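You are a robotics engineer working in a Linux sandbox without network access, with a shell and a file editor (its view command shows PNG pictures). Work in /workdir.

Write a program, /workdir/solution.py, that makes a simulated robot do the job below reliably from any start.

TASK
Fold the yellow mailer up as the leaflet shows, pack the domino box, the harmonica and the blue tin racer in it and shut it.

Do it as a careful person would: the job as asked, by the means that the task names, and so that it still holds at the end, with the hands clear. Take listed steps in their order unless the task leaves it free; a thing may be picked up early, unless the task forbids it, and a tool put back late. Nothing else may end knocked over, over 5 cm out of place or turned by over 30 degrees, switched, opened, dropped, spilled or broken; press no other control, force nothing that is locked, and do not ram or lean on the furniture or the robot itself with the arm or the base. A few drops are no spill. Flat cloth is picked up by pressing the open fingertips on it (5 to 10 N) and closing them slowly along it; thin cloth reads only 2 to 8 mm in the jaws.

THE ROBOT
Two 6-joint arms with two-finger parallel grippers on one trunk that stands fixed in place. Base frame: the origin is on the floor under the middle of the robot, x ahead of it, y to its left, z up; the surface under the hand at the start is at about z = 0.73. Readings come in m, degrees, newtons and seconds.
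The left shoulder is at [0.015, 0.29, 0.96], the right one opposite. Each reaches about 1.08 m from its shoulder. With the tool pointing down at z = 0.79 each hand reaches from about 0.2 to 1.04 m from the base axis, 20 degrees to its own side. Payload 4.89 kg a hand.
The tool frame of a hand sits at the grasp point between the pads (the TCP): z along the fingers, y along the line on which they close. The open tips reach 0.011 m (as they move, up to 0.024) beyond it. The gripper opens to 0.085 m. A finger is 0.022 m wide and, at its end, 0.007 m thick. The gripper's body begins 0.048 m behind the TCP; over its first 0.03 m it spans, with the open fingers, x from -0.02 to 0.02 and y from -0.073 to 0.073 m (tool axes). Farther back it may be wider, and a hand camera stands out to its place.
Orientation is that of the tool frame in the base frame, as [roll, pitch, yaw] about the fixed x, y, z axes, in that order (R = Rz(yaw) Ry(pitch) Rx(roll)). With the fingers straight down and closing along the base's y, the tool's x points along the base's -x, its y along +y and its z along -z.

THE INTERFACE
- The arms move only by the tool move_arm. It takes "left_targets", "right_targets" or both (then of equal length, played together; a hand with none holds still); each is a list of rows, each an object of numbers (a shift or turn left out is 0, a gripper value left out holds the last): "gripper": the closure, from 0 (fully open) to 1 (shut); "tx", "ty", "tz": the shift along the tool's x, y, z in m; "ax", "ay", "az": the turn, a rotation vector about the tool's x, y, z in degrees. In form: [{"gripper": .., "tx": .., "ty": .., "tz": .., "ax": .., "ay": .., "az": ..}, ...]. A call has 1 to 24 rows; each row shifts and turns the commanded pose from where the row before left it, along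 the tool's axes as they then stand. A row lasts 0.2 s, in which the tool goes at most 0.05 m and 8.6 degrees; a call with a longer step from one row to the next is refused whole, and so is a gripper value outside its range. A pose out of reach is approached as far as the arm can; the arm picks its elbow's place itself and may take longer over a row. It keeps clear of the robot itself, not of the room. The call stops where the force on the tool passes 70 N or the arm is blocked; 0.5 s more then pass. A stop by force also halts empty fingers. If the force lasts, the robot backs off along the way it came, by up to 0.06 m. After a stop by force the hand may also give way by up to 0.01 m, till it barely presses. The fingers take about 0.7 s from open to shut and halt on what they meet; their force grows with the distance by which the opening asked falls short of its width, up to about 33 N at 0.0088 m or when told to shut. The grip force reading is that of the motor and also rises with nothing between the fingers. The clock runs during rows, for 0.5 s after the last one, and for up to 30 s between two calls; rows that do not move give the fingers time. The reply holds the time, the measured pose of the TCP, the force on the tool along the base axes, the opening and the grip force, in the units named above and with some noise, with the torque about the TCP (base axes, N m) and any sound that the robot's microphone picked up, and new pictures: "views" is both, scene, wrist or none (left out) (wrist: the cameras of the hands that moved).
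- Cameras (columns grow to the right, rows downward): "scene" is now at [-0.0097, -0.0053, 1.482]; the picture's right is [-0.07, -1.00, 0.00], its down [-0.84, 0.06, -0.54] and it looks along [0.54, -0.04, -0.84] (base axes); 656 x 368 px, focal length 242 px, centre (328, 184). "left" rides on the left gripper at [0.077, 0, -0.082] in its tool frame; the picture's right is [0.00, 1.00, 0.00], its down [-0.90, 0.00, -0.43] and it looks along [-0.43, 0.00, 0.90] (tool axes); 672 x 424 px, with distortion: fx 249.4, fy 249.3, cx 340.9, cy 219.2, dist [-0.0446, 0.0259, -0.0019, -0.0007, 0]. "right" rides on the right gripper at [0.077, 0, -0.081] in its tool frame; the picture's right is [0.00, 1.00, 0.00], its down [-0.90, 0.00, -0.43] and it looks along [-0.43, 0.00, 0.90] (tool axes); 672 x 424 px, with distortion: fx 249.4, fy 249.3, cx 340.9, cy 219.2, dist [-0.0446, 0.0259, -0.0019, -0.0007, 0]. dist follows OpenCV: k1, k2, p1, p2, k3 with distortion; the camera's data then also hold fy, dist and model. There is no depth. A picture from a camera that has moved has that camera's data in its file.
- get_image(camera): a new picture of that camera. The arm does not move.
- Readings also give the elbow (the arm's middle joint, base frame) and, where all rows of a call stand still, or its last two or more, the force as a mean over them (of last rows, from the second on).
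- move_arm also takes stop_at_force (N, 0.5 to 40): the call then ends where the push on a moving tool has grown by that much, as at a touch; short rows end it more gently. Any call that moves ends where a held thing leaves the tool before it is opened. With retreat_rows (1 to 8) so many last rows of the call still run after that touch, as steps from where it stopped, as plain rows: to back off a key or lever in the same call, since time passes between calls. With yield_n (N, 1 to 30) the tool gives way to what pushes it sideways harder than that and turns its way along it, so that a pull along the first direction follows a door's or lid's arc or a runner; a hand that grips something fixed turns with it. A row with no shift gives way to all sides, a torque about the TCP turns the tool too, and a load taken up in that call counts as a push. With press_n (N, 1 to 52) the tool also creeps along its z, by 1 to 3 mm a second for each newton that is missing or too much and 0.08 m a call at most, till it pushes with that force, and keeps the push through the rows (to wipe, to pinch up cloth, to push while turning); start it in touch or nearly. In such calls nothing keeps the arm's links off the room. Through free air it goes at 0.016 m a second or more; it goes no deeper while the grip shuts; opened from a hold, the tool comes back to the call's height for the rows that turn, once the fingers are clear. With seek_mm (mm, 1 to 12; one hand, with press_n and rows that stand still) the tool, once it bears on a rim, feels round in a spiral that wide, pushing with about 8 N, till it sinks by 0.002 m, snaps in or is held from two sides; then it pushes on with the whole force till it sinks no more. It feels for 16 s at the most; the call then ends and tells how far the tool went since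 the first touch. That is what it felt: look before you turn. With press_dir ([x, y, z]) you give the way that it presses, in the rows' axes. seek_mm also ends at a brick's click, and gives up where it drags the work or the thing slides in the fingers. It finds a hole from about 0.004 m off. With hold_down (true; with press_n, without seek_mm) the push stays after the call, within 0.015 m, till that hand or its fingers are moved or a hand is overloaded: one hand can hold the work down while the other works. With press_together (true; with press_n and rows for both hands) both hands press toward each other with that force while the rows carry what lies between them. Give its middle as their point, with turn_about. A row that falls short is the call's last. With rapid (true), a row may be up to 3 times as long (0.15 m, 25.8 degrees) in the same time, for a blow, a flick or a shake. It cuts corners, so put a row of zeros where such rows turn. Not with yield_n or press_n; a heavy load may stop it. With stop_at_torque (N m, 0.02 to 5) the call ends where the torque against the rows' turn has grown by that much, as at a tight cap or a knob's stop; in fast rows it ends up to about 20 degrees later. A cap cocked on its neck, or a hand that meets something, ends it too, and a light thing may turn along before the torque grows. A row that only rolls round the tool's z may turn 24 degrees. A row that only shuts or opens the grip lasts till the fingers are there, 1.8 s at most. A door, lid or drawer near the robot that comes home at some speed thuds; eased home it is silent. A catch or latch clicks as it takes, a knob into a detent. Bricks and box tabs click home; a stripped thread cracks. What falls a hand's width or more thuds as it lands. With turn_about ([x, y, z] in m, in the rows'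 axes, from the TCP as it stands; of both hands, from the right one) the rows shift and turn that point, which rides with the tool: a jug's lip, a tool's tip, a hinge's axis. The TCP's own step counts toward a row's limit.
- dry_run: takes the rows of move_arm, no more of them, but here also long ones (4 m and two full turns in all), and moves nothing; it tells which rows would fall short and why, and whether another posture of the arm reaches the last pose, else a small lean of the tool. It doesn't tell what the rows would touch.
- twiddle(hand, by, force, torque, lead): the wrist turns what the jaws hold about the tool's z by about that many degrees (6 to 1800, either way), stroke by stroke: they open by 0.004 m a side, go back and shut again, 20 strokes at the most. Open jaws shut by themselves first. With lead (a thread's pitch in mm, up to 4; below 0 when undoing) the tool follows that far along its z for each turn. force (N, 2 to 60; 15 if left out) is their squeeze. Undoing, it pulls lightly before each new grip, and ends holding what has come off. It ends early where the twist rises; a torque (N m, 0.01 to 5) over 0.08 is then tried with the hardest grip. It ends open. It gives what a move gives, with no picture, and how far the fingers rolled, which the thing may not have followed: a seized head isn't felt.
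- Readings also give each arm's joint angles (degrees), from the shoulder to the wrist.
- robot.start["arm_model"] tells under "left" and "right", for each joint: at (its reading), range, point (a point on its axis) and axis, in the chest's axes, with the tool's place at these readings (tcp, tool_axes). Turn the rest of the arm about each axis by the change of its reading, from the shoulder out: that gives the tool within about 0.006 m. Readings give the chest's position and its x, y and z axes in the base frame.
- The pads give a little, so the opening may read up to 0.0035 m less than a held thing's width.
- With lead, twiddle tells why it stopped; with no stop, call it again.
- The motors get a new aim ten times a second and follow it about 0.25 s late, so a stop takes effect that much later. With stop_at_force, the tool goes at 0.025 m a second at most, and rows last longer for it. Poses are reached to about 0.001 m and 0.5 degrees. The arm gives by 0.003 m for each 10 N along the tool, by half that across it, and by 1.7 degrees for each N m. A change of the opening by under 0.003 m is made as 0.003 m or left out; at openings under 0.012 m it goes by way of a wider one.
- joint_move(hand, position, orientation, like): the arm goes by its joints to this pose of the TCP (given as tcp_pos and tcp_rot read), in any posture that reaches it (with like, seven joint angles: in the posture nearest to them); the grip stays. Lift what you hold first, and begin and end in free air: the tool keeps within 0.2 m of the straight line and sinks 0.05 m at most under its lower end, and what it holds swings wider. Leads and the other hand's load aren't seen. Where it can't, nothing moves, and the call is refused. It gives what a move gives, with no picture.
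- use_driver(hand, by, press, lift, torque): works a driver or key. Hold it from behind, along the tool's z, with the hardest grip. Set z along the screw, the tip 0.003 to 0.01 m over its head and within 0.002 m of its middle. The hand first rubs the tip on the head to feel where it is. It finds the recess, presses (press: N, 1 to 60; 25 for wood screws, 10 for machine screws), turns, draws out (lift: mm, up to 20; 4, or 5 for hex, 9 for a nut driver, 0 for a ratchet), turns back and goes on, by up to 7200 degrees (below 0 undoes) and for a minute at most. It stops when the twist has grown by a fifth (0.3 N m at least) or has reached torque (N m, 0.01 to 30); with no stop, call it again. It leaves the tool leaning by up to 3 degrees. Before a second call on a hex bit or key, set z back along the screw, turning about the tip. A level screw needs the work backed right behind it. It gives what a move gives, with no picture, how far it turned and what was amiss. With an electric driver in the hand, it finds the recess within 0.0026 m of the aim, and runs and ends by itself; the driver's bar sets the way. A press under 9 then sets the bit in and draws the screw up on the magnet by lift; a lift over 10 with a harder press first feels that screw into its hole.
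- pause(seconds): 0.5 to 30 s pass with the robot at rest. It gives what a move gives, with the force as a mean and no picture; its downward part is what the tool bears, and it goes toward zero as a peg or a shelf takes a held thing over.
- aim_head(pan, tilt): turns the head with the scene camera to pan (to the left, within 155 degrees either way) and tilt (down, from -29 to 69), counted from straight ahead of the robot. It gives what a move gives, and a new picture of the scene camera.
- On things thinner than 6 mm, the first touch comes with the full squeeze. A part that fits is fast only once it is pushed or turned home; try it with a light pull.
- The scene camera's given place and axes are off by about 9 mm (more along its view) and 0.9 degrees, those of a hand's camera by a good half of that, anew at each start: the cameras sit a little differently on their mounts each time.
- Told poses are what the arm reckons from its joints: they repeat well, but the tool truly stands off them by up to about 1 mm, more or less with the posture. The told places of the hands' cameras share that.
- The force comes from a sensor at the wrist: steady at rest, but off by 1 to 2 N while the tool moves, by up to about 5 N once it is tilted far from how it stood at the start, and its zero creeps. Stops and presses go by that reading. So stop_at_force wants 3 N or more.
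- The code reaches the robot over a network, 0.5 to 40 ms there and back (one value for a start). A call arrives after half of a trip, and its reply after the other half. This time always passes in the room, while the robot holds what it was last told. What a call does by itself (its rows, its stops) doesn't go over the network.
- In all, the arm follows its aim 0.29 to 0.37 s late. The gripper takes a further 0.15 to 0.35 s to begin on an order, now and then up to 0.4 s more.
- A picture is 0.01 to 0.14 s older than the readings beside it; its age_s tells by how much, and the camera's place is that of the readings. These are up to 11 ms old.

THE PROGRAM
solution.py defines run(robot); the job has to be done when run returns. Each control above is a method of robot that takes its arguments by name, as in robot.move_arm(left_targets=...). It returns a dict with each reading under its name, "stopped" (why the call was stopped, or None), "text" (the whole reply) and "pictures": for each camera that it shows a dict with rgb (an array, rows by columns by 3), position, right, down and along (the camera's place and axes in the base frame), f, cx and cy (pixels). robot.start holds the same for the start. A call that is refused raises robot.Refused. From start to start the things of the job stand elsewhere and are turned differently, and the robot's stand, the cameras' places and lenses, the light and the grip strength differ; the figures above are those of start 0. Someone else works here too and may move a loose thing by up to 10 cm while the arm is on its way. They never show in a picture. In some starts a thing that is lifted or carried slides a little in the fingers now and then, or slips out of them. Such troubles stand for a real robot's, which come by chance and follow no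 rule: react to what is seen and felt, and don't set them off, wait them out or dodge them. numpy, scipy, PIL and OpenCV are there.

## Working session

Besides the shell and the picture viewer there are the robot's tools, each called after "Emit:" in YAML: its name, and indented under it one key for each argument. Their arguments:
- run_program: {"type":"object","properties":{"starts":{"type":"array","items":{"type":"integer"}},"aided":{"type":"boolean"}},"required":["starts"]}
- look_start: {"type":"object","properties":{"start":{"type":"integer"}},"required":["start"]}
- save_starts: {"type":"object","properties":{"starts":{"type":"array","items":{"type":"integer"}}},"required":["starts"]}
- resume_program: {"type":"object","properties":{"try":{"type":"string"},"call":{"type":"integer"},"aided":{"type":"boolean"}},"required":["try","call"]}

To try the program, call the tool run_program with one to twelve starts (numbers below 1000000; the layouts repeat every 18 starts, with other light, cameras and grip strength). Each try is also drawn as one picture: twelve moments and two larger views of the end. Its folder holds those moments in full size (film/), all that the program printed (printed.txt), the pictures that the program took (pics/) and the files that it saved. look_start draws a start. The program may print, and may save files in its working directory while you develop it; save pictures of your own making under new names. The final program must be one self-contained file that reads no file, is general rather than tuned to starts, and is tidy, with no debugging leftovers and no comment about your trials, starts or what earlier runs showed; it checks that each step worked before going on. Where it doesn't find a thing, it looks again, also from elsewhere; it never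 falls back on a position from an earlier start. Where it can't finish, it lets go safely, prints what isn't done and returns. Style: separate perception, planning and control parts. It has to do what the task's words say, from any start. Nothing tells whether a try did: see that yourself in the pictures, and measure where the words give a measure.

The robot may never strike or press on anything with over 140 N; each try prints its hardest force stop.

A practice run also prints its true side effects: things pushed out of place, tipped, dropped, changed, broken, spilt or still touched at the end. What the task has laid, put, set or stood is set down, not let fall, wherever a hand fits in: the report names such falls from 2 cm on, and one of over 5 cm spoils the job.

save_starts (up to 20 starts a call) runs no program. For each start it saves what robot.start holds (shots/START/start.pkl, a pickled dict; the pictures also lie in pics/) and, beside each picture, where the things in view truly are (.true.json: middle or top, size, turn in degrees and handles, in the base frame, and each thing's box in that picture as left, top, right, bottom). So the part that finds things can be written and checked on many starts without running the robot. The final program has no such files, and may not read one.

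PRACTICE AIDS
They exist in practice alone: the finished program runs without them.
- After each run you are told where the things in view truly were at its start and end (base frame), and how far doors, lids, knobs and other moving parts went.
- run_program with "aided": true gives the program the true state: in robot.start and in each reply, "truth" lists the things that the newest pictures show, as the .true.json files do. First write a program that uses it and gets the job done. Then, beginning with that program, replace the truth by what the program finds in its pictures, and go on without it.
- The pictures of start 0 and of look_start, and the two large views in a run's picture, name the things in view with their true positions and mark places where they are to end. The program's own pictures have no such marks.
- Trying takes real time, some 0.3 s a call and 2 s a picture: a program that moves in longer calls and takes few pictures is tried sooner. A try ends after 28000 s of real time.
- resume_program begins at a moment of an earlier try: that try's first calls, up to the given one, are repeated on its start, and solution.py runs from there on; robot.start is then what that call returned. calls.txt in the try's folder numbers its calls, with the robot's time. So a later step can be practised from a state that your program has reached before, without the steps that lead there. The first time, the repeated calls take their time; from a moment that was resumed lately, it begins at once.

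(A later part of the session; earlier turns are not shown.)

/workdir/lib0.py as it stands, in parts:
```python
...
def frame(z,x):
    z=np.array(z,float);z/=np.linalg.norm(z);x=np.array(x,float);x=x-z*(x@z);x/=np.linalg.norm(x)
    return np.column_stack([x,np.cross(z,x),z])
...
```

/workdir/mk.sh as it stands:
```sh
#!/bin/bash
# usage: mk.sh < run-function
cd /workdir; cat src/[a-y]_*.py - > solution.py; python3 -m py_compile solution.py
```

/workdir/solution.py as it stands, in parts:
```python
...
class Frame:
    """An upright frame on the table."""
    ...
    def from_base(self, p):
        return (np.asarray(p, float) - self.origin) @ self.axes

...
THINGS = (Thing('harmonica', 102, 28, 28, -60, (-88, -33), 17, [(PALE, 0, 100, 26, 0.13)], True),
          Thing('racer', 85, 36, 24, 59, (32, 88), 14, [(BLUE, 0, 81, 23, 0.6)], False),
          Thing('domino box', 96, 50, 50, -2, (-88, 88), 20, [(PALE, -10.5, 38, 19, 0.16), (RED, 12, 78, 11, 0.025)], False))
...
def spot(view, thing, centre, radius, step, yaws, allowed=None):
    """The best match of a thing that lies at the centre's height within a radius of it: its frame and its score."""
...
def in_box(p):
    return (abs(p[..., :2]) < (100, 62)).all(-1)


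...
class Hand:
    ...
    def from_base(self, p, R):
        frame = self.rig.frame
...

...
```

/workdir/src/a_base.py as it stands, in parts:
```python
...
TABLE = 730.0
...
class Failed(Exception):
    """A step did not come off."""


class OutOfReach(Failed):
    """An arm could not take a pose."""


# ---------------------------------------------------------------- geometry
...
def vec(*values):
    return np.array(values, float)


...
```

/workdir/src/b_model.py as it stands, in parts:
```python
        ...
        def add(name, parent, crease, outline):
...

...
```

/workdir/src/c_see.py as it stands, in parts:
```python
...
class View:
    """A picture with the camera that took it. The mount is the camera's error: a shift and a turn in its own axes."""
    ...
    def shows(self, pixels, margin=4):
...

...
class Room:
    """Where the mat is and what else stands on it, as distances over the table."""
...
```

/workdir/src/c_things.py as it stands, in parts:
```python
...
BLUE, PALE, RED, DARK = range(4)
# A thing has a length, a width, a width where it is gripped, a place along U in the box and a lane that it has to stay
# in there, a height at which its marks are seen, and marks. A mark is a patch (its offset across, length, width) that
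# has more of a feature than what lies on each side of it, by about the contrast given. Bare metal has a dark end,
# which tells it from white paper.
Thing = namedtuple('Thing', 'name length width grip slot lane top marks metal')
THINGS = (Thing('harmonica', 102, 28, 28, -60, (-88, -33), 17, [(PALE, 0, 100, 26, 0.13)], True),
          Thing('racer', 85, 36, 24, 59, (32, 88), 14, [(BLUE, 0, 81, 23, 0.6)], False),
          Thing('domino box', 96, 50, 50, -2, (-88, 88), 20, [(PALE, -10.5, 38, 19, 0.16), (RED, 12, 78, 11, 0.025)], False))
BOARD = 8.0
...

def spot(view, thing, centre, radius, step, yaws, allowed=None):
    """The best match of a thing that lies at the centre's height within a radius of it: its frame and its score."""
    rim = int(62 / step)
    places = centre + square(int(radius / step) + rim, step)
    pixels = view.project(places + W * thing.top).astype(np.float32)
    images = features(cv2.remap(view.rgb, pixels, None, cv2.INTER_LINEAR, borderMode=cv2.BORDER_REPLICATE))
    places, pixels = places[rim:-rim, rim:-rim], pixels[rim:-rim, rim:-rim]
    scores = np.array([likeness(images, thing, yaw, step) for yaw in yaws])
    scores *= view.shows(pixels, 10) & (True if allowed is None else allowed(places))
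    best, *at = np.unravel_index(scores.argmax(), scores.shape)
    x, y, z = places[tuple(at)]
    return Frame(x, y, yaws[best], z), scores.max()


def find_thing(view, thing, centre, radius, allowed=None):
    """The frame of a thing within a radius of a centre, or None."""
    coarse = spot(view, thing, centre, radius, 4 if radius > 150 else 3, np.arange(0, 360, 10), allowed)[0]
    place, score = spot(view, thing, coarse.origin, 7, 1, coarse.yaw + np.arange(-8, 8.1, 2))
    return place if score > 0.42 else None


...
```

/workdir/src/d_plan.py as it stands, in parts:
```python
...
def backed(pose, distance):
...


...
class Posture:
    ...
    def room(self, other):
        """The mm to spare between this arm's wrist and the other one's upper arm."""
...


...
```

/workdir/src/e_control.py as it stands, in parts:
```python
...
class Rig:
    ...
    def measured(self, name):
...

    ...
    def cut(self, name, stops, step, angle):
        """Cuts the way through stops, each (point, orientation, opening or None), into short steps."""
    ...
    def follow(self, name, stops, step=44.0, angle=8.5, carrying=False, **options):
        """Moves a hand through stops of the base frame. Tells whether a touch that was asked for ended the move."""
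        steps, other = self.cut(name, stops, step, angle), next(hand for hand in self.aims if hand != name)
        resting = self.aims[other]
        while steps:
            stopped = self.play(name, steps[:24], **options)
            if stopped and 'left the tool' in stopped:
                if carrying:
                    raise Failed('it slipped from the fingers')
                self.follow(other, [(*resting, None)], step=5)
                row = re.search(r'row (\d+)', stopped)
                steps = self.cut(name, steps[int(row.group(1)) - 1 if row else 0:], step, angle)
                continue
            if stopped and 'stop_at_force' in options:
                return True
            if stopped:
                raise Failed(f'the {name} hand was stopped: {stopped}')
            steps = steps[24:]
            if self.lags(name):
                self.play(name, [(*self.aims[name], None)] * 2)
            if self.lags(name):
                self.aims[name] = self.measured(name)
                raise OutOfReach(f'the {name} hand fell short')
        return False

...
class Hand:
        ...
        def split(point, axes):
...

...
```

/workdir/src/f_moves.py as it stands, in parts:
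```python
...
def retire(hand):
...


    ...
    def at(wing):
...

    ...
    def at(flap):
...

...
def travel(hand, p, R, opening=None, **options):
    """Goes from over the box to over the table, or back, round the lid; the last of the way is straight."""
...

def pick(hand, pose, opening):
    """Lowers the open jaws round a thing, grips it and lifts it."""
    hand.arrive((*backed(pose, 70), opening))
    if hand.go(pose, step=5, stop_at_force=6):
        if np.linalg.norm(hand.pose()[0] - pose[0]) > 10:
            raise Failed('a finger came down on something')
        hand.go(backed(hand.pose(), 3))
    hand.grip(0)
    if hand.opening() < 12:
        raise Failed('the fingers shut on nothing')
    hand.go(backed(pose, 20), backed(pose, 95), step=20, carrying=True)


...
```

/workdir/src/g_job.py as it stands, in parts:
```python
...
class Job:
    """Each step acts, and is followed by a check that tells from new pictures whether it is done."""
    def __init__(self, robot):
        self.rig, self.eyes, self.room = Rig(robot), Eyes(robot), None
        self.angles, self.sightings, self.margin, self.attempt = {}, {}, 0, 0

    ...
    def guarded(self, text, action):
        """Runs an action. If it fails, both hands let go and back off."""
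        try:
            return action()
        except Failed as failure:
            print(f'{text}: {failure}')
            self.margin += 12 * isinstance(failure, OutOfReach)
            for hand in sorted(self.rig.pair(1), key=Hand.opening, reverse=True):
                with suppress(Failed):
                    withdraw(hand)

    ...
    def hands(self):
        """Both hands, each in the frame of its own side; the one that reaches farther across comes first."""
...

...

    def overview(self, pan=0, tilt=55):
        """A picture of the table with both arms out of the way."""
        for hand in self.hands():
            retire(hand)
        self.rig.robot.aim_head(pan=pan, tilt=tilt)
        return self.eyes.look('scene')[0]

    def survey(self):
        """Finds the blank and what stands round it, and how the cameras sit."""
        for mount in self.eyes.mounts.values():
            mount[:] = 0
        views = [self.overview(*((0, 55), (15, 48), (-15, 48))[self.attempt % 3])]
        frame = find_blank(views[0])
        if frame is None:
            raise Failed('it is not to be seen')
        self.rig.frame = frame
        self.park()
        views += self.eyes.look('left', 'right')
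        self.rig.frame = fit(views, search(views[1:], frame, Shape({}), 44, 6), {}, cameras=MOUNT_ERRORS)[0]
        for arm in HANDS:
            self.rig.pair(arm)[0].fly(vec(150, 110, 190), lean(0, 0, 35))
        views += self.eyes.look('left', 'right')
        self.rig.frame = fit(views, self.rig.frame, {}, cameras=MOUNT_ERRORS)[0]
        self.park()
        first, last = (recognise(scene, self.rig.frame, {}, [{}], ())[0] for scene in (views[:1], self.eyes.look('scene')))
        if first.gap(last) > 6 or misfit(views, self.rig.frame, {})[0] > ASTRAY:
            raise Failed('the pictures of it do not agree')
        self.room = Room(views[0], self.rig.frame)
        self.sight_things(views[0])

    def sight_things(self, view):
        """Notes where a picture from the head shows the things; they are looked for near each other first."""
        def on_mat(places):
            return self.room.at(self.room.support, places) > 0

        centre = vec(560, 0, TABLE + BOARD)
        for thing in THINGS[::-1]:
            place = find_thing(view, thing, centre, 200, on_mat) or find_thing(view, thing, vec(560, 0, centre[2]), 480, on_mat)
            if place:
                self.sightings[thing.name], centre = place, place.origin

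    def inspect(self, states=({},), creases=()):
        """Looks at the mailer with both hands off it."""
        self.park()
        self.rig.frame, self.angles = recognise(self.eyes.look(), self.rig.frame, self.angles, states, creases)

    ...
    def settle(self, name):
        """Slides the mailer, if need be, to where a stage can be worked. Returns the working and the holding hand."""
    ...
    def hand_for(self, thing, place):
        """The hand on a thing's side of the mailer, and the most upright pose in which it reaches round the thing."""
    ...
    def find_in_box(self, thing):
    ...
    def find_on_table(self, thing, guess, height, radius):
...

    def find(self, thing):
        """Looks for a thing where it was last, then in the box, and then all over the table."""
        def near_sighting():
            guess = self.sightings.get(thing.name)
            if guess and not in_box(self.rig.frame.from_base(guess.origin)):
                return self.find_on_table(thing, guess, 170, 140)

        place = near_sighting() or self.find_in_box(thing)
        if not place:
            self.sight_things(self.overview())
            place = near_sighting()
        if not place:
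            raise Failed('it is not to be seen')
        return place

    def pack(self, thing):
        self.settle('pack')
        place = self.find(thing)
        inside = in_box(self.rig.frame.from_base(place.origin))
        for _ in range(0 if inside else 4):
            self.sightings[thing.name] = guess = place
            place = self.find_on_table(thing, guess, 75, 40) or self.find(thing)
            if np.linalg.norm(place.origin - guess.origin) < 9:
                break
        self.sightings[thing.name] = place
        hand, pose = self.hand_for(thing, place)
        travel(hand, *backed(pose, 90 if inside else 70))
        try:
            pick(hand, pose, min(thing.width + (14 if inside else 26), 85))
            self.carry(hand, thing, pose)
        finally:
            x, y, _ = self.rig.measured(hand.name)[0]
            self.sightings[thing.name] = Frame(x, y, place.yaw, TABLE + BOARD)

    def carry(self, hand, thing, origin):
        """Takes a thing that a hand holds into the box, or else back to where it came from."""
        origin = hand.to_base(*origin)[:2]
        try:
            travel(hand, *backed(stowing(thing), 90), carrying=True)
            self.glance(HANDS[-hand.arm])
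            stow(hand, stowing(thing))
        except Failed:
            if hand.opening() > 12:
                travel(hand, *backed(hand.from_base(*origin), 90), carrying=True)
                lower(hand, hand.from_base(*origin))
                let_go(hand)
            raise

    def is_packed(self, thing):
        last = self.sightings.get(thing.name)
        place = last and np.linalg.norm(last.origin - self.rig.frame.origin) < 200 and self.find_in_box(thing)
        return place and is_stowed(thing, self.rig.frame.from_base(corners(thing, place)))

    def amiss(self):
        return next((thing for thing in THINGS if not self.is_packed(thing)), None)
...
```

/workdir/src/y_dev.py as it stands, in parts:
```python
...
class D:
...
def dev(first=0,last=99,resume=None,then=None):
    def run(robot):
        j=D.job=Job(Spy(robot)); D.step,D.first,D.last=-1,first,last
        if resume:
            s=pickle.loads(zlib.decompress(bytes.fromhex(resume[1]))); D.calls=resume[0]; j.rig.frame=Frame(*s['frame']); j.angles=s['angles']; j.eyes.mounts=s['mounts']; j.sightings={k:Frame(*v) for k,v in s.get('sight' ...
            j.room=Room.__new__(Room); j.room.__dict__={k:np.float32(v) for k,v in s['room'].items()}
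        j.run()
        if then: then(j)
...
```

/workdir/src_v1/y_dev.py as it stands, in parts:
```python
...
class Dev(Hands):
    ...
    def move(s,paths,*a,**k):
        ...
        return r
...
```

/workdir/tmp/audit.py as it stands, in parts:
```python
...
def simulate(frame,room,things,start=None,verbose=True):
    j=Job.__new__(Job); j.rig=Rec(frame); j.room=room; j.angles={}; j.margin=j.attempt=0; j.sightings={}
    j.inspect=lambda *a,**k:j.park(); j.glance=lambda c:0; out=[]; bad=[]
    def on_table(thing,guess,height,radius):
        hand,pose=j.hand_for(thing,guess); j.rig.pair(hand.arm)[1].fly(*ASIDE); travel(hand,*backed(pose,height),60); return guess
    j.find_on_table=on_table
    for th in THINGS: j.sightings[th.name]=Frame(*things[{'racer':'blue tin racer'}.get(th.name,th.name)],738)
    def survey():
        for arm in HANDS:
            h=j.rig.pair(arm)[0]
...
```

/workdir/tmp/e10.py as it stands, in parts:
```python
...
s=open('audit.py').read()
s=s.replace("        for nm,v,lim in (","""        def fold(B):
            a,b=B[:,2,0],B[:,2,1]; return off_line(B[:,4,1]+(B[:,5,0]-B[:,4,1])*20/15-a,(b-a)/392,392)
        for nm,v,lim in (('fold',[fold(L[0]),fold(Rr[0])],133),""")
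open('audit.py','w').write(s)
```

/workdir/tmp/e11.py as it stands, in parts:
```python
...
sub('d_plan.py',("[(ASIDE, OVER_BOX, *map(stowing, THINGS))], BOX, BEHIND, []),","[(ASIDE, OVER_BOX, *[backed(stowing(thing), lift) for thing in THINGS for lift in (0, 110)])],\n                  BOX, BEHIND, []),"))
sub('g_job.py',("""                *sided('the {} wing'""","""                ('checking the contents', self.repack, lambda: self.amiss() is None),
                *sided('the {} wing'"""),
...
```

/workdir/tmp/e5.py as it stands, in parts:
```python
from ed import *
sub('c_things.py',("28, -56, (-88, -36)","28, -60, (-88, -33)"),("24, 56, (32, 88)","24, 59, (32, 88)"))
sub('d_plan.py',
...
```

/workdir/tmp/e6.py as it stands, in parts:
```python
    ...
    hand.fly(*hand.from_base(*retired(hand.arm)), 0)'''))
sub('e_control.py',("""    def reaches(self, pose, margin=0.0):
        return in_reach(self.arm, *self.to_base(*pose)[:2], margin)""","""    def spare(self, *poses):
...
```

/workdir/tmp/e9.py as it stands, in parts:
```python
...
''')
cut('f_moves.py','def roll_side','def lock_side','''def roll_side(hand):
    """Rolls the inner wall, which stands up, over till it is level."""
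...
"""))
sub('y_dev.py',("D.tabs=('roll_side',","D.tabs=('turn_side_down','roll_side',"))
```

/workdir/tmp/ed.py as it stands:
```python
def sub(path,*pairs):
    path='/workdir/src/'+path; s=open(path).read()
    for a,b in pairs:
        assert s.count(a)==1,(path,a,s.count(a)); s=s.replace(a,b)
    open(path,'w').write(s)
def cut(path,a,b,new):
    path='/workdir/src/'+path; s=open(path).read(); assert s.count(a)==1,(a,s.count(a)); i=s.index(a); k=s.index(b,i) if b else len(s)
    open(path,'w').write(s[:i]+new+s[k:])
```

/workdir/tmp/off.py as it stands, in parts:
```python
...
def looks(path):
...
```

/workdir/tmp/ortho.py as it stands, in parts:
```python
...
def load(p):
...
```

View /workdir/tmp/v.png

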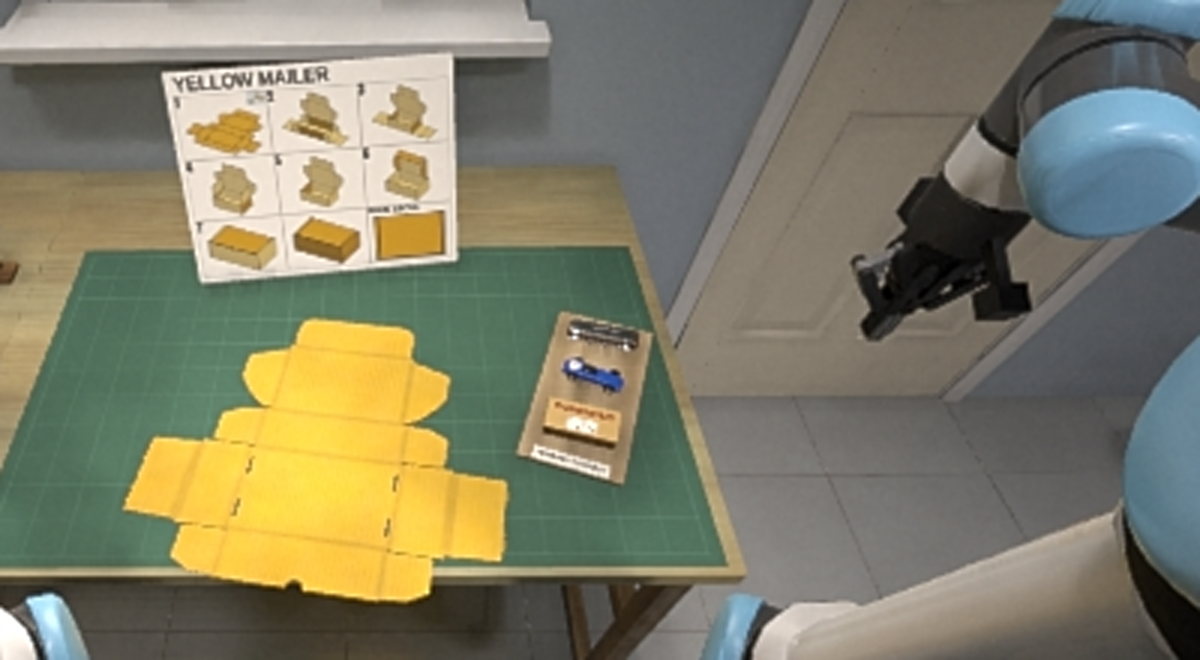

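```bash
cd /workdir; cat src/c_see.py | sed -n '/^class Room/,$p'; python3 - <<'E'
import re,glob,collections,numpy as np
S=collections.defaultdict(list)
for f in sorted(glob.glob('runs/0[3-5]*/log.txt')):
    if int(f[5:8])<38: continue
    for l in open(f):
        m=re.match(r'=- #\d+ see (\w+) (\w+) r(\d+) (none|\[.*?\] \S+ s(\S+)(?: err \[(.*)\])?)',l)
        if m:
            cam='scene' if m[2]=='scene' else 'hand'
            if m[4]=='none': S[m[1],cam,m[3],'none'].append(0)
            elif m[6]: S[m[1],cam,m[3],'ok' if np.linalg.norm(np.array(m[6].split(),float))<30 else 'FALSE'].append(float(m[5]))
for k,v in sorted(S.items()): print(k,len(v),np.round(np.percentile(v,[0,10,50,100]),2) if k[3]!='none' else '')
E
```

```text
class Room:
    """Where the mat is and what else stands on it, as distances over the table."""

    def __init__(self, view, frame):
        green, places = table_map(view, view.green)
        blank = table_map(view, view.cover(frame, Shape({})))[0] > 0.5
        green = cv2.morphologyEx(np.uint8(green > 0.5), cv2.MORPH_CLOSE, np.ones((3, 3)))
        free = cv2.morphologyEx(green, cv2.MORPH_OPEN, np.ones((4, 4))) | cv2.dilate(np.uint8(blank), np.ones((7, 7)))
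        labels = cv2.connectedComponents(free)[1]
        corners = cv2.findNonZero(green * (labels == np.median(labels[blank])))
        if corners is None:
            raise Failed('the mat under the mailer is not to be seen')
        mat = cv2.fillConvexPoly(np.zeros_like(green), cv2.convexHull(corners), 1)
        taken = cv2.morphologyEx(cv2.erode(mat, np.ones((5, 5))) * (1 - free), cv2.MORPH_OPEN, np.ones((4, 4)))
        self.corner = places[0, 0]
        self.support, self.space = (4 * cv2.distanceTransform(mask, cv2.DIST_L2, 5) for mask in (mat, 1 - taken))

    def at(self, distances, points):
        return sample(distances, (points - self.corner)[..., 1::-1] / 4)
('domin', 'hand', '140', 'ok') 18 [0.82 0.84 0.87 0.92]
('domin', 'hand', '40', 'ok') 18 [0.82 0.85 0.88 0.92]
('domin', 'hand', '90', 'ok') 27 [0.85 0.86 0.9  0.92]
('domin', 'scene', '200', 'none') 13 
('domin', 'scene', '200', 'ok') 13 [0.48 0.55 0.75 0.84]
('domin', 'scene', '480', 'ok') 13 [0.47 0.75 0.77 0.88]
('harmo', 'hand', '140', 'FALSE') 8 [0.43 0.46 0.5  0.68]
('harmo', 'hand', '140', 'none') 1 
('harmo', 'hand', '140', 'ok') 18 [0.68 0.72 0.76 0.85]
('harmo', 'hand', '40', 'FALSE') 10 [0.43 0.44 0.46 0.59]
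('harmo', 'hand', '40', 'none') 2 
('harmo', 'hand', '40', 'ok') 18 [0.62 0.68 0.76 0.84]
('harmo', 'hand', '90', 'none') 2 
('harmo', 'hand', '90', 'ok') 39 [0.83 0.88 0.91 0.94]
('harmo', 'scene', '200', 'FALSE') 1 [0.61 0.61 0.61 0.61]
('harmo', 'scene', '200', 'none') 3 
('harmo', 'scene', '200', 'ok') 22 [0.43 0.44 0.53 0.81]
('harmo', 'scene', '480', 'FALSE') 2 [0.52 0.52 0.54 0.55]
('harmo', 'scene', '480', 'none') 1 
('racer', 'hand', '140', 'ok') 20 [0.48 0.61 0.72 0.83]
('racer', 'hand', '40', 'ok') 20 [0.69 0.7  0.8  0.84]
('racer', 'hand', '90', 'ok') 27 [0.72 0.74 0.76 0.82]
('racer', 'scene', '200', 'ok') 26 [0.59 0.62 0.72 0.84]
```

```bash
cd /workdir; grep -E "see harmo (right|left) r140.*s0.68|see harmo scene r200.*s0.61" runs/0[45]*/log.txt | cut -c1-150; grep -B12 -A22 "FAILED" runs/056_start66/log.txt | grep -v wait_at | cut -c1-170; grep -B8 "FAILED" runs/056_start61/log.txt | cut -c1-170
```

```text
runs/043_start6/log.txt:=- #15 see harmo scene r200 [ 332.9 -125.6    8. ] -5 s0.61 err [ -21.6 -239.7]
runs/056_start65/log.txt:=- #370 see harmo right r140 [-93.6 442.2   8. ] 19 s0.68 err [-534.5   46.7]
runs/056_start70/log.txt:=- #273 see harmo right r140 [406.4  81.6   8. ] -28 s0.68 err [4.2 0.6]
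#261 travel     516 r [224.9 -10.5 151. ] e [-0.1 -0.5  1. ] 0.4 F [0. 1. 0.] w63.3/0   
#262 travel     518 r [383.1 -32.  184.9] e [-0.4  0.4  1. ] 0.3 F [0. 0. 1.] w63.3/0   
=- #264 see racer right r140 [385.5 -28.4   8. ] -5 s0.62 err [-3.1  0.7]
#265 travel     520 r [385.5 -28.   90.1] e [0.  0.4 1.2] 0.2 F [0. 0. 1.] w63.3/0   
=- #267 see racer right r40 [386.5 -29.3   8. ] -5 s0.81 err [-4.2  1.6]
#268 travel     522 r [386.5 -29.3  84.7] e [0.  0.1 0.8] 0.1 F [0. 1. 1.] w63.3/0   
#269 pick       523 r [386.5 -29.2  84.9] e [0.  0.2 1. ] 0.1 F [0. 1. 1.] w63.3/0   
#270 pick       527 r [386.6 -28.9  15. ] e [0.1 0.5 1.1] 0.1 F [-0. -1. -0.] w63.3/0   
#271 pick       529 r [386.7 -28.8  15.1] e [0.2 0.5 1.2] 0.1 F [-0. -1.  0.] w24.1/30   
#272 pick       531 r [386.9 -29.2 109.7] e [0.4 0.1 0.8] 0.1 F [-1. -1. -2.] w24.1/31   
   >> move_arm stopped in row 4 (right hand): the held thing left the tool
#273 travel     532 r [333.9 -23.1 111.5] e [0. 0. 0.] 0.0 F [ 0. -1. -0.] w0.0/23  stopped in row 4 (right hand): the held thing left the tool; the comma 
FAILED #273 packing the racer it slipped from the fingers
#274 withdraw   533 r [334.2 -23.1 111.5] e [ 0.2 -0.  -0. ] 0.2 F [ 0. -1. -0.] w0.0/22   
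#275 withdraw   534 r [330.  -22.9 159.9] e [ 0.   0.5 -0.1] 0.2 F [-1. -1. -1.] w0.0/22   
#276 withdraw   535 l [-259.2    9.7  184. ] e [ 0.  -0.1  0.1] 0.0 F [-1.  0.  0.] w0.0/25   
#277 travel     536 r [333.5 -22.7 184. ] e [-0.4  0.5  0.1] 0.2 F [-0. -1. -0.] w62.7/0   
=- #279 see racer right r140 [355.1 -33.7   8. ] -59 s0.78 err [-2.4 -0.4]
#280 travel     540 r [354.9 -33.2  88.8] e [-0.2  0.5 -0.1] 0.1 F [-0. -1. -0.] w62.7/0   
=- #282 see racer right r40 [356.1 -35.7   8. ] -59 s0.84 err [-4.6 -0.2]
#283 travel     542 r [355.8 -35.5  84.3] e [-0.3  0.3  0.4] 0.1 F [-0. -0.  0.] w62.7/0   
#284 pick       543 r [355.8 -35.5  84.4] e [-0.3  0.3  0.5] 0.1 F [-0. -0. -0.] w62.7/0   
#285 pick       547 r [356.  -35.5  12.8] e [-0.1  0.3 -1.1] 0.1 F [-0.  0.  0.] w62.7/0   
#286 pick       549 r [356.  -35.5  12.9] e [-0.1  0.3 -1. ] 0.1 F [-0. -0.  0.] w24.1/31   
#287 pick       550 r [356.3 -35.7 108.2] e [ 0.2 -0.  -0.7] 0.1 F [-1. -0. -1.] w24.1/32   
#288 travel     552 r [225.   -9.9 114.6] e [-0.   0.1 -0.4] 0.2 F [ 0.  0. -2.] w24.1/31   
#289 travel     554 r [33.6  3.7 97.9] e [-0.3  0.7 -0. ] 0.3 F [ 0.  0. -1.] w24.1/31   
=- #291 carry at 501,200,-91 moved 0.3 err [2.  1.6] 0.1 bare 2 cpu 0.1 
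#292 stow       555 r [33.8  3.8 97.7] e [-0.1  0.8 -0.2] 0.3 F [ 0. -0. -0.] w24.1/31   
   >> move_arm stopped in row 20 (right hand): the force on the tool changed by as much as was asked; the commanded pose now lies on the row's line, as far along as 
#293 lower      560 r [57.2  4.3 12.1] e [0. 0. 0.] 0.0 F [0. 0. 1.] w24.1/31  stopped in row 20 (right hand): the force on the tool changed by as mu 
#294 let_go     562 r [57.2  4.2 12.2] e [ 0.  -0.1  0.1] 0.0 F [-0.  0. -0.] w31.9/0   
#295 let_go     564 r [ 28.4   3.5 118.3] e [ 0.4 -1.1  0.1] 0.1 F [-1. -0.  0.] w31.9/0   
#296 travel     564 r [  0.1  44.1 150.3] e [ 0.1 -0.9  0.3] 0.3 F [-1.  0.  0.] w59.9/0   
=- #298 see racer right r90 [55.9  6.1  2.2] -89 s0.82 err [-2.6  0.9]
#157 pry        341 l [257.1  -0.    4.2] e [ 0.8 -0.   1.2] 0.3 F [-0.  0.  1.] w0.0/25   
#158 pry        343 l [248.1  -0.3   0. ] e [ 1.2 -0.3  1. ] 0.4 F [ 4. -1.  4.] w0.0/21   
#159 pry        344 l [248.   -0.2   0.1] e [ 4.5 -0.2  1.1] 1.0 F [14. -1.  5.] w0.0/21   
#160 pry        346 l [243.3  -0.1  25.1] e [ 5.3 -0.1  0.7] 1.2 F [17. -1.  4.] w0.0/21   inn-=12 top-=10
#161 pry        348 l [186.3  -0.3  58.6] e [ 0.7 -0.3 -0.4] 0.4 F [2. 0. 0.] w0.0/21   inn-=73 out-=6
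#162 pry        349 l [188.7  -1.1  69.8] e [ 0.5 -0.9 -0.8] 0.3 F [ 0. -1. -1.] w0.0/25   inn-=64 top-=9 out-=12
   >> move_arm stopped in row 6 (right hand): the force on the tool passed its limit at 70 N (the readings are from after the stop)
#163 scoop      351 l [197.1  -1.6  74. ] e [0. 0. 0.] 0.0 F [ 1.  0. -0.] w59.7/0  stopped in row 6 (right hand): the force on the tool passed its limit  inn-=68 out-=14
FAILED #163 the left side wall the left hand was stopped: stopped in row 6 (right hand): the force on the tool passed its limit at 70 N (the readings are from after the s
```

```bash
cd /workdir; echo "run=dev()" | ./mk.sh; cp solution.py tmp/sol_dev.py; cd tmp; cat > t20.py <<'E'
from off import *
import collections
S=collections.defaultdict(list)
for run in sorted(glob.glob('/workdir/runs/05[156]_*')):
    for f in sorted(glob.glob(run+'/look*.pkl')):
        d=pickle.load(open(f,'rb'))
        if 'find_on_table' not in d['tag'] or 'near_sighting' not in d['tag']: continue
        d,(v,)=looks(f); F=Frame(*d['frame'])
        c=v.position+v.axes[2]*(738-v.position[2])/v.axes[2][2]
        if F.from_base(c)[0]<200: continue
        for th in THINGS:
            x=d['things'].get({'racer':'blue tin racer'}.get(th.name,th.name)); t=1000*np.array(x['centre'])
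            for kind in('false','true'):
                ok=lambda P:~in_box(F.from_base(P))&((np.linalg.norm(P[...,:2]-t[:2],axis=-1)>50)==(kind=='false'))
                if kind=='true' and (np.linalg.norm(t[:2]-c[:2])>190 or in_box(F.from_base(t))): continue
                co=spot(v,th,c,190,4,np.arange(0,360,10),ok)[0]; P,s=spot(v,th,co.origin,7,1,co.yaw+np.arange(-8,8.1,2))
                S[th.name,kind].append((round(float(s),2),f[14:26]+f[-7:-4],int(np.linalg.norm(P.origin-c))))
for k,v in S.items():
    v.sort(reverse=k[1]=='false'); print(k,len(v),v[:5])
E
time python3 t20.py
```

```text
('harmonica', 'false') 43 [(0.66, '055_start20/260', 229), (0.66, '051_start18/283', 233), (0.56, '056_start61/319', 80), (0.56, '055_start20/283', 145), (0.55, '056_start61/296', 145)]
('harmonica', 'true') 13 [(0.68, '056_start70/273', 55), (0.72, '055_start22/251', 52), (0.72, '055_start35/253', 71), (0.74, '055_start31/303', 55), (0.74, '056_start60/257', 63)]
('racer', 'false') 43 [(0.22, '056_start60/280', 101), (0.21, '056_start70/296', 97), (0.21, '056_start70/273', 121), (0.21, '056_start62/273', 103), (0.21, '056_start61/296', 15)]
('racer', 'true') 29 [(0.36, '055_start31/326', 62), (0.4, '056_start60/280', 68), (0.47, '055_start22/274', 58), (0.61, '056_start62/273', 61), (0.62, '051_start27/325', 59)]
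('domino box', 'false') 43 [(0.38, '056_start70/273', 86), (0.35, '051_start27/302', 28), (0.33, '056_start62/250', 87), (0.33, '055_start35/253', 107), (0.3, '056_start61/273', 92)]
('domino box', 'true') 39 [(0.82, '055_start35/299', 57), (0.83, '055_start35/253', 163), (0.83, '055_start35/276', 102), (0.83, '056_start70/319', 52), (0.84, '055_start22/251', 170)]
real	0m29.887s
user	0m28.290s
sys	0m0.659s
```

```bash
cd /workdir/tmp; cat > e1.py <<'E'
from ed import *
sub('c_things.py',
("""# in there, a height at which its marks are seen, and marks. A mark is a patch (its offset across, length, width) that
# has more of a feature than what lies on each side of it, by about the contrast given. Bare metal has a dark end,
# which tells it from white paper.""",
"""# in there, a height at which its marks are seen, marks, and the least score that counts as a match. A mark is a patch
# (its offset across, length, width) that has more of a feature than what lies on each side of it, by about the
# contrast given. Bare metal has a dark end, which tells it from white paper."""),
("lane top marks metal')","lane top marks least metal')"),
("0.13)], True)","0.13)], 0.58, True)"),("0.6)], False)","0.6)], 0.32, False)"),
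("20, [(PALE, -10.5, 38, 19, 0.16), (RED, 12, 78, 11, 0.025)], False))","20,\n                [(PALE, -10.5, 38, 19, 0.16), (RED, 12, 78, 11, 0.025)], 0.44, False))"),
("scores *= view.shows(pixels, 10) & (True if allowed is None else allowed(places))","scores *= view.shows(pixels, 10) & (np.linalg.norm(places - centre, axis=-1) <= radius) & allowed(places)"),
("def spot(view, thing, centre, radius, step, yaws, allowed=None):","def spot(view, thing, centre, radius, step, yaws, allowed=lambda places: True):"),
("def find_thing(view, thing, centre, radius, allowed=None):","def find_thing(view, thing, centre, radius, allowed):"),
("score > 0.42","score > thing.least"))
sub('g_job.py',
("self.angles, self.sightings, self.margin, self.attempt = {}, {}, 0, 0","self.angles, self.sightings, self.first_places, self.loose = {}, {}, [], set()\n        self.margin = self.attempt = 0"),
("        self.sight_things(views[0])\n","        self.sight_things(views[0])\n        self.first_places = list(self.sightings.values())[::-1]\n"),
("place = find_thing(view, thing, centre, 200, on_mat) or find_thing(view, thing, vec(560, 0, centre[2]), 480, on_mat)",
 "place = (find_thing(view, thing, centre, 220, on_mat)\n                     or find_thing(view, thing._replace(least=thing.least + 0.1), vec(560, 0, centre[2]), 560, on_mat))"),
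("self.margin += 12 * isinstance(failure, OutOfReach)","self.margin += failure.margin"))
cut('g_job.py','    def find(self, thing)','    def carry(self','''    def find(self, thing):
        """Looks for a thing where it was last, in the box, where the things stood at first, and then all over the table."""
        def near(*guesses):
            guesses = [guess for guess in guesses if guess and not in_box(self.rig.frame.from_base(guess.origin))]
            return next(filter(None, (self.find_on_table(thing, guess, 170, 160) for guess in guesses)), None)

        last = self.sightings.get(thing.name) if self.attempt % 3 < 2 else None
        place = last and (near(last) or self.find_in_box(thing)) or near(*self.first_places)
        if not place:
            self.sight_things(self.overview())
            place = near(self.sightings.get(thing.name)) or self.find_in_box(thing)
        if not place:
            raise Failed('it is not to be seen')
        return place

    def pinpoint(self, thing):
        """A thing's frame, on the table once two looks from different places agree on it."""
        place = self.find(thing)
        for _ in range(4):
            self.sightings[thing.name] = guess = place
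            if in_box(self.rig.frame.from_base(guess.origin)):
                return guess
            place = self.find_on_table(thing, guess, 75, 45) or self.find(thing)
            if np.linalg.norm(place.origin - guess.origin) < 9:
                return place
        raise Failed('the pictures of it do not agree')

    def pack(self, thing):
        self.settle('pack')
        place = self.pinpoint(thing)
        inside = in_box(self.rig.frame.from_base(place.origin))
        hand, pose = self.hand_for(thing, place)
        travel(hand, *backed(pose, 90 if inside else 70))
        try:
            pick(hand, pose, min(thing.width + (14 if inside else 26), 85), 95 if inside else 55)
            self.loose.add(thing.name)
            self.carry(hand, thing, pose)
            self.loose.remove(thing.name)
        finally:
            x, y, _ = self.rig.measured(hand.name)[0]
            self.sightings[thing.name] = Frame(x, y, place.yaw, TABLE + BOARD)

''')
sub('g_job.py',('''    def is_packed(self, thing):
        last =''','''    def is_packed(self, thing):
        """A thing that was dropped does not count at once, even where it fell well: it is to be set down anew."""
        if thing.name in self.loose:
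            self.loose.remove(thing.name)
            return False
        last ='''))
sub('f_moves.py',("def pick(hand, pose, opening):","def pick(hand, pose, opening, lift):"),("backed(pose, 95), step=20","backed(pose, lift), step=20"))
sub('a_base.py',('''    """A step did not come off."""
''','''    """A step did not come off. The margin is how many mm more room the arms are to have in the next attempt."""
    margin = 0


class Stopped(Failed):
    """The robot stopped a move."""
    margin = 5
'''),('''    """An arm could not take a pose."""
''','''    """An arm could not take a pose."""
    margin = 12
'''))
sub('e_control.py',("raise Failed(f'the {name} hand was stopped: {stopped}')","raise Stopped(stopped)"))
sub('y_dev.py',("j.sightings={k:Frame(*v) for k,v in s.get('sight',{}).items()}","j.sightings={k:Frame(*v) for k,v in s.get('sight',{}).items()}; j.first_places=list(j.sightings.values())[::-1]"))
E
python3 e1.py; sed -i "s/j.sightings={}$/j.sightings={}; j.first_places=[]; j.loose=set()/" audit.py; cd ..; echo "run=dev()" | ./mk.sh; cd tmp; python3 audit.py; cat > t21.py <<'E'
from off import *
# scene sightings over all saved surveys
for run in sorted(glob.glob('/workdir/runs/05[156]_*')):
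    d,(v,)=looks(run+'/look004.pkl'); s=pickle.load(open(run+'/state015.pkl','rb')); v=View('scene',d['pics'][0],s['mounts']['scene'])
    j=Job.__new__(Job); j.sightings={}; j.room=Room.__new__(Room); j.room.__dict__={k:np.float32(x) for k,x in s['room'].items()}; D.job=j; j.rig=type('r',(),{'frame':Frame(*s['frame'])})
    j.sight_things(v); print(run[14:],{k[:4]:int(np.linalg.norm(p.origin[:2]-1000*np.array(d['things'][{'racer':'blue tin racer'}.get(k,k)]['centre'][:2]))) for k,p in j.sightings.items()})
E
time python3 t21.py
```

```text
0 (381,152,-102) 1>(393,149,-77) 5>(404,152,-92)
1 (377,96,-67) 4>(399,106,-57) 5>(419,119,-92)
2 (405,199,-100) 1>(433,219,-75) 5>(430,230,-85)
3 (434,201,-104) 1>(451,172,-99)
4 (518,147,-84) 2>(494,145,-94)
5 (407,249,-53) 2>(443,261,-43) 4>(458,312,-73) 12>(467,240,-73)
6 (450,102,-93)
7 (412,45,-75) 5>(435,51,-90)
8 (424,93,-80) 5>(436,95,-90)
9 (360,115,-83) 5>(370,129,-98)
10 (396,203,-102) 1>(443,193,-87)
11 (429,98,-99) 4>(443,108,-94)
12 (502,194,-91)
13 (405,188,-69) 5>(416,192,-89)
14 (439,214,-91) 1>(439,202,-86)
15 (346,203,-74) 2>(406,257,-84) 12>(432,236,-79)
16 (688,219,-130) 5>(690,202,-110) 8>(666,172,-110) 12>(631,108,-65)
17 (414,98,-88) 2>(401,121,-78) 5>(411,135,-93)
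051_start18 {'race': 7, 'harm': 11}Traceback (most recent call last):
  File "/workdir/tmp/t21.py", line 4, in <module>
    d,(v,)=looks(run+'/look004.pkl'); s=pickle.load(open(run+'/state015.pkl','rb')); v=View('scene',d['pics'][0],s['mounts']['scene'])
                                                    ~~~~^^^^^^^^^^^^^^^^^^^^^^^^^^
FileNotFoundError: [Errno 2] No such file or directory: '/workdir/runs/051_start27/state015.pkl'

real	0m1.723s
user	0m1.769s
sys	0m0.097s
```

```bash
cd /workdir/tmp; cat > e1.py <<'E'
from ed import *
sub('g_job.py',("for thing in THINGS[::-1]:","for thing in sorted(THINGS, key=lambda thing: thing.least):"),("list(self.sightings.values())[::-1]","list(self.sightings.values())"))
sub('y_dev.py',("list(j.sightings.values())[::-1]","list(j.sightings.values())"))
E
python3 e1.py; cd ..; echo "run=dev()" | ./mk.sh; cd tmp; sed -i "s#run+'/state015.pkl'#sorted(glob.glob(run+'/state*'))[1]#; s#05\[156\]_\*#0[45][0-9]_*#; s#^    d,(v,)#    if not os.path.exists(run+'/look004.pkl') or len(glob.glob(run+'/state*'))<2: continue\n    d,(v,)#" t21.py;  python3 t21.py
```

```text
040_start1 {'race': 2, 'domi': 0, 'harm': 4}
040_start17 {'race': 5, 'domi': 2}
040_start6 {'race': 6, 'domi': 3, 'harm': 240}
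043_start14 {'race': 7, 'domi': 3}
043_start17 {'race': 5, 'domi': 2}
043_start6 {'race': 6, 'domi': 3, 'harm': 240}
047_start37 {'race': 3, 'domi': 1, 'harm': 4}
047_start41 {'race': 9, 'domi': 1}
047_start51 {'race': 12, 'domi': 2, 'harm': 8}
047_start52 {'race': 13, 'domi': 2}
051_start18 {'race': 7, 'domi': 5, 'harm': 11}
051_start27 {'race': 1, 'domi': 2, 'harm': 4}
051_start51 {'race': 5, 'domi': 1, 'harm': 8}
051_start52 {'race': 13, 'domi': 1}
055_start20 {'race': 9, 'domi': 6, 'harm': 11}
055_start22 {'race': 12, 'domi': 5}
055_start28 {'race': 7, 'domi': 1}
055_start31 {'race': 5, 'domi': 0}
055_start34 {'race': 16, 'domi': 3, 'harm': 10}
055_start35 {'race': 4, 'domi': 2}
056_start57 {'race': 8, 'domi': 3}
056_start60 {'race': 5, 'domi': 2}
056_start61 {'race': 5, 'domi': 1, 'harm': 9}
056_start62 {'race': 7, 'domi': 2}
056_start65 {'race': 7, 'domi': 1}
056_start66 {'race': 5, 'domi': 1, 'harm': 9}
056_start70 {'race': 14, 'domi': 2}
```

```bash
cd /workdir/tmp; cat > e1.py <<'E'
from ed import *
cut('g_job.py','    def sight_things','    def inspect','''    def sight_things(self, view):
        """Notes where a picture from the head clearly shows things on the mat."""
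        for thing in sorted(THINGS, key=lambda thing: thing.least):
            place = find_thing(view, thing._replace(least=thing.least + 0.1), vec(560, 0, TABLE + BOARD), 560,
                               lambda places: self.room.at(self.room.support, places) > 0)
            if place:
                self.sightings[thing.name] = place
                self.first_places.setdefault(thing.name, place)

''')
sub('g_job.py',("        self.first_places = list(self.sightings.values())\n",""),("{}, {}, [], set()","{}, {}, {}, set()"),("near(*self.first_places)","near(*self.first_places.values())"),
('''    def overview(self, pan=0, tilt=55):
        """A picture of the table with both arms out of the way."""
        for hand in self.hands():
            retire(hand)
''','''    def overview(self):
        """A picture of the table with both arms out of the way, and with the head turned anew for each attempt."""
        for hand in self.hands():
            retire(hand)
        pan, tilt = ((0, 55), (15, 52), (-15, 52))[self.attempt % 3]
'''),("[self.overview(*((0, 55), (15, 48), (-15, 48))[self.attempt % 3])]","[self.overview()]"))
sub('y_dev.py',("list(j.sightings.values())","dict(j.sightings)"))
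E
python3 e1.py; cd ..; echo "run=dev()" | ./mk.sh; cd tmp; sed -i "s/j.sightings={};/j.sightings={}; j.first_places={};/" t21.py; sed -i "s/j.first_places=\[\]/j.first_places={}/" audit.py;  python3 t21.py | tr '\n' ' '
```

```text
040_start1 {'race': 2, 'domi': 0} 040_start17 {'race': 5, 'domi': 2} 040_start6 {'race': 6, 'domi': 3} 043_start14 {'race': 7, 'domi': 3} 043_start17 {'race': 5, 'domi': 2} 043_start6 {'race': 6, 'domi': 3} 047_start37 {'race': 3, 'domi': 1} 047_start41 {'race': 9, 'domi': 1} 047_start51 {'race': 12, 'domi': 2, 'harm': 8} 047_start52 {'race': 13, 'domi': 2} 051_start18 {'race': 7} 051_start27 {'race': 1, 'domi': 2, 'harm': 4} 051_start51 {'race': 5, 'domi': 1, 'harm': 8} 051_start52 {'race': 13, 'domi': 1} 055_start20 {'race': 9} 055_start22 {'race': 12, 'domi': 5} 055_start28 {'race': 7, 'domi': 1} 055_start31 {'race': 5, 'domi': 0} 055_start34 {'race': 16, 'domi': 3} 055_start35 {'race': 4, 'domi': 2} 056_start57 {'race': 8, 'domi': 3} 056_start60 {'race': 5, 'domi': 2} 056_start61 {'race': 5, 'domi': 1} 056_start62 {'race': 7, 'domi': 2} 056_start65 {'race': 7, 'domi': 1} 056_start66 {'race': 5, 'domi': 1} 056_start70 {'race': 14, 'domi': 2} 
```

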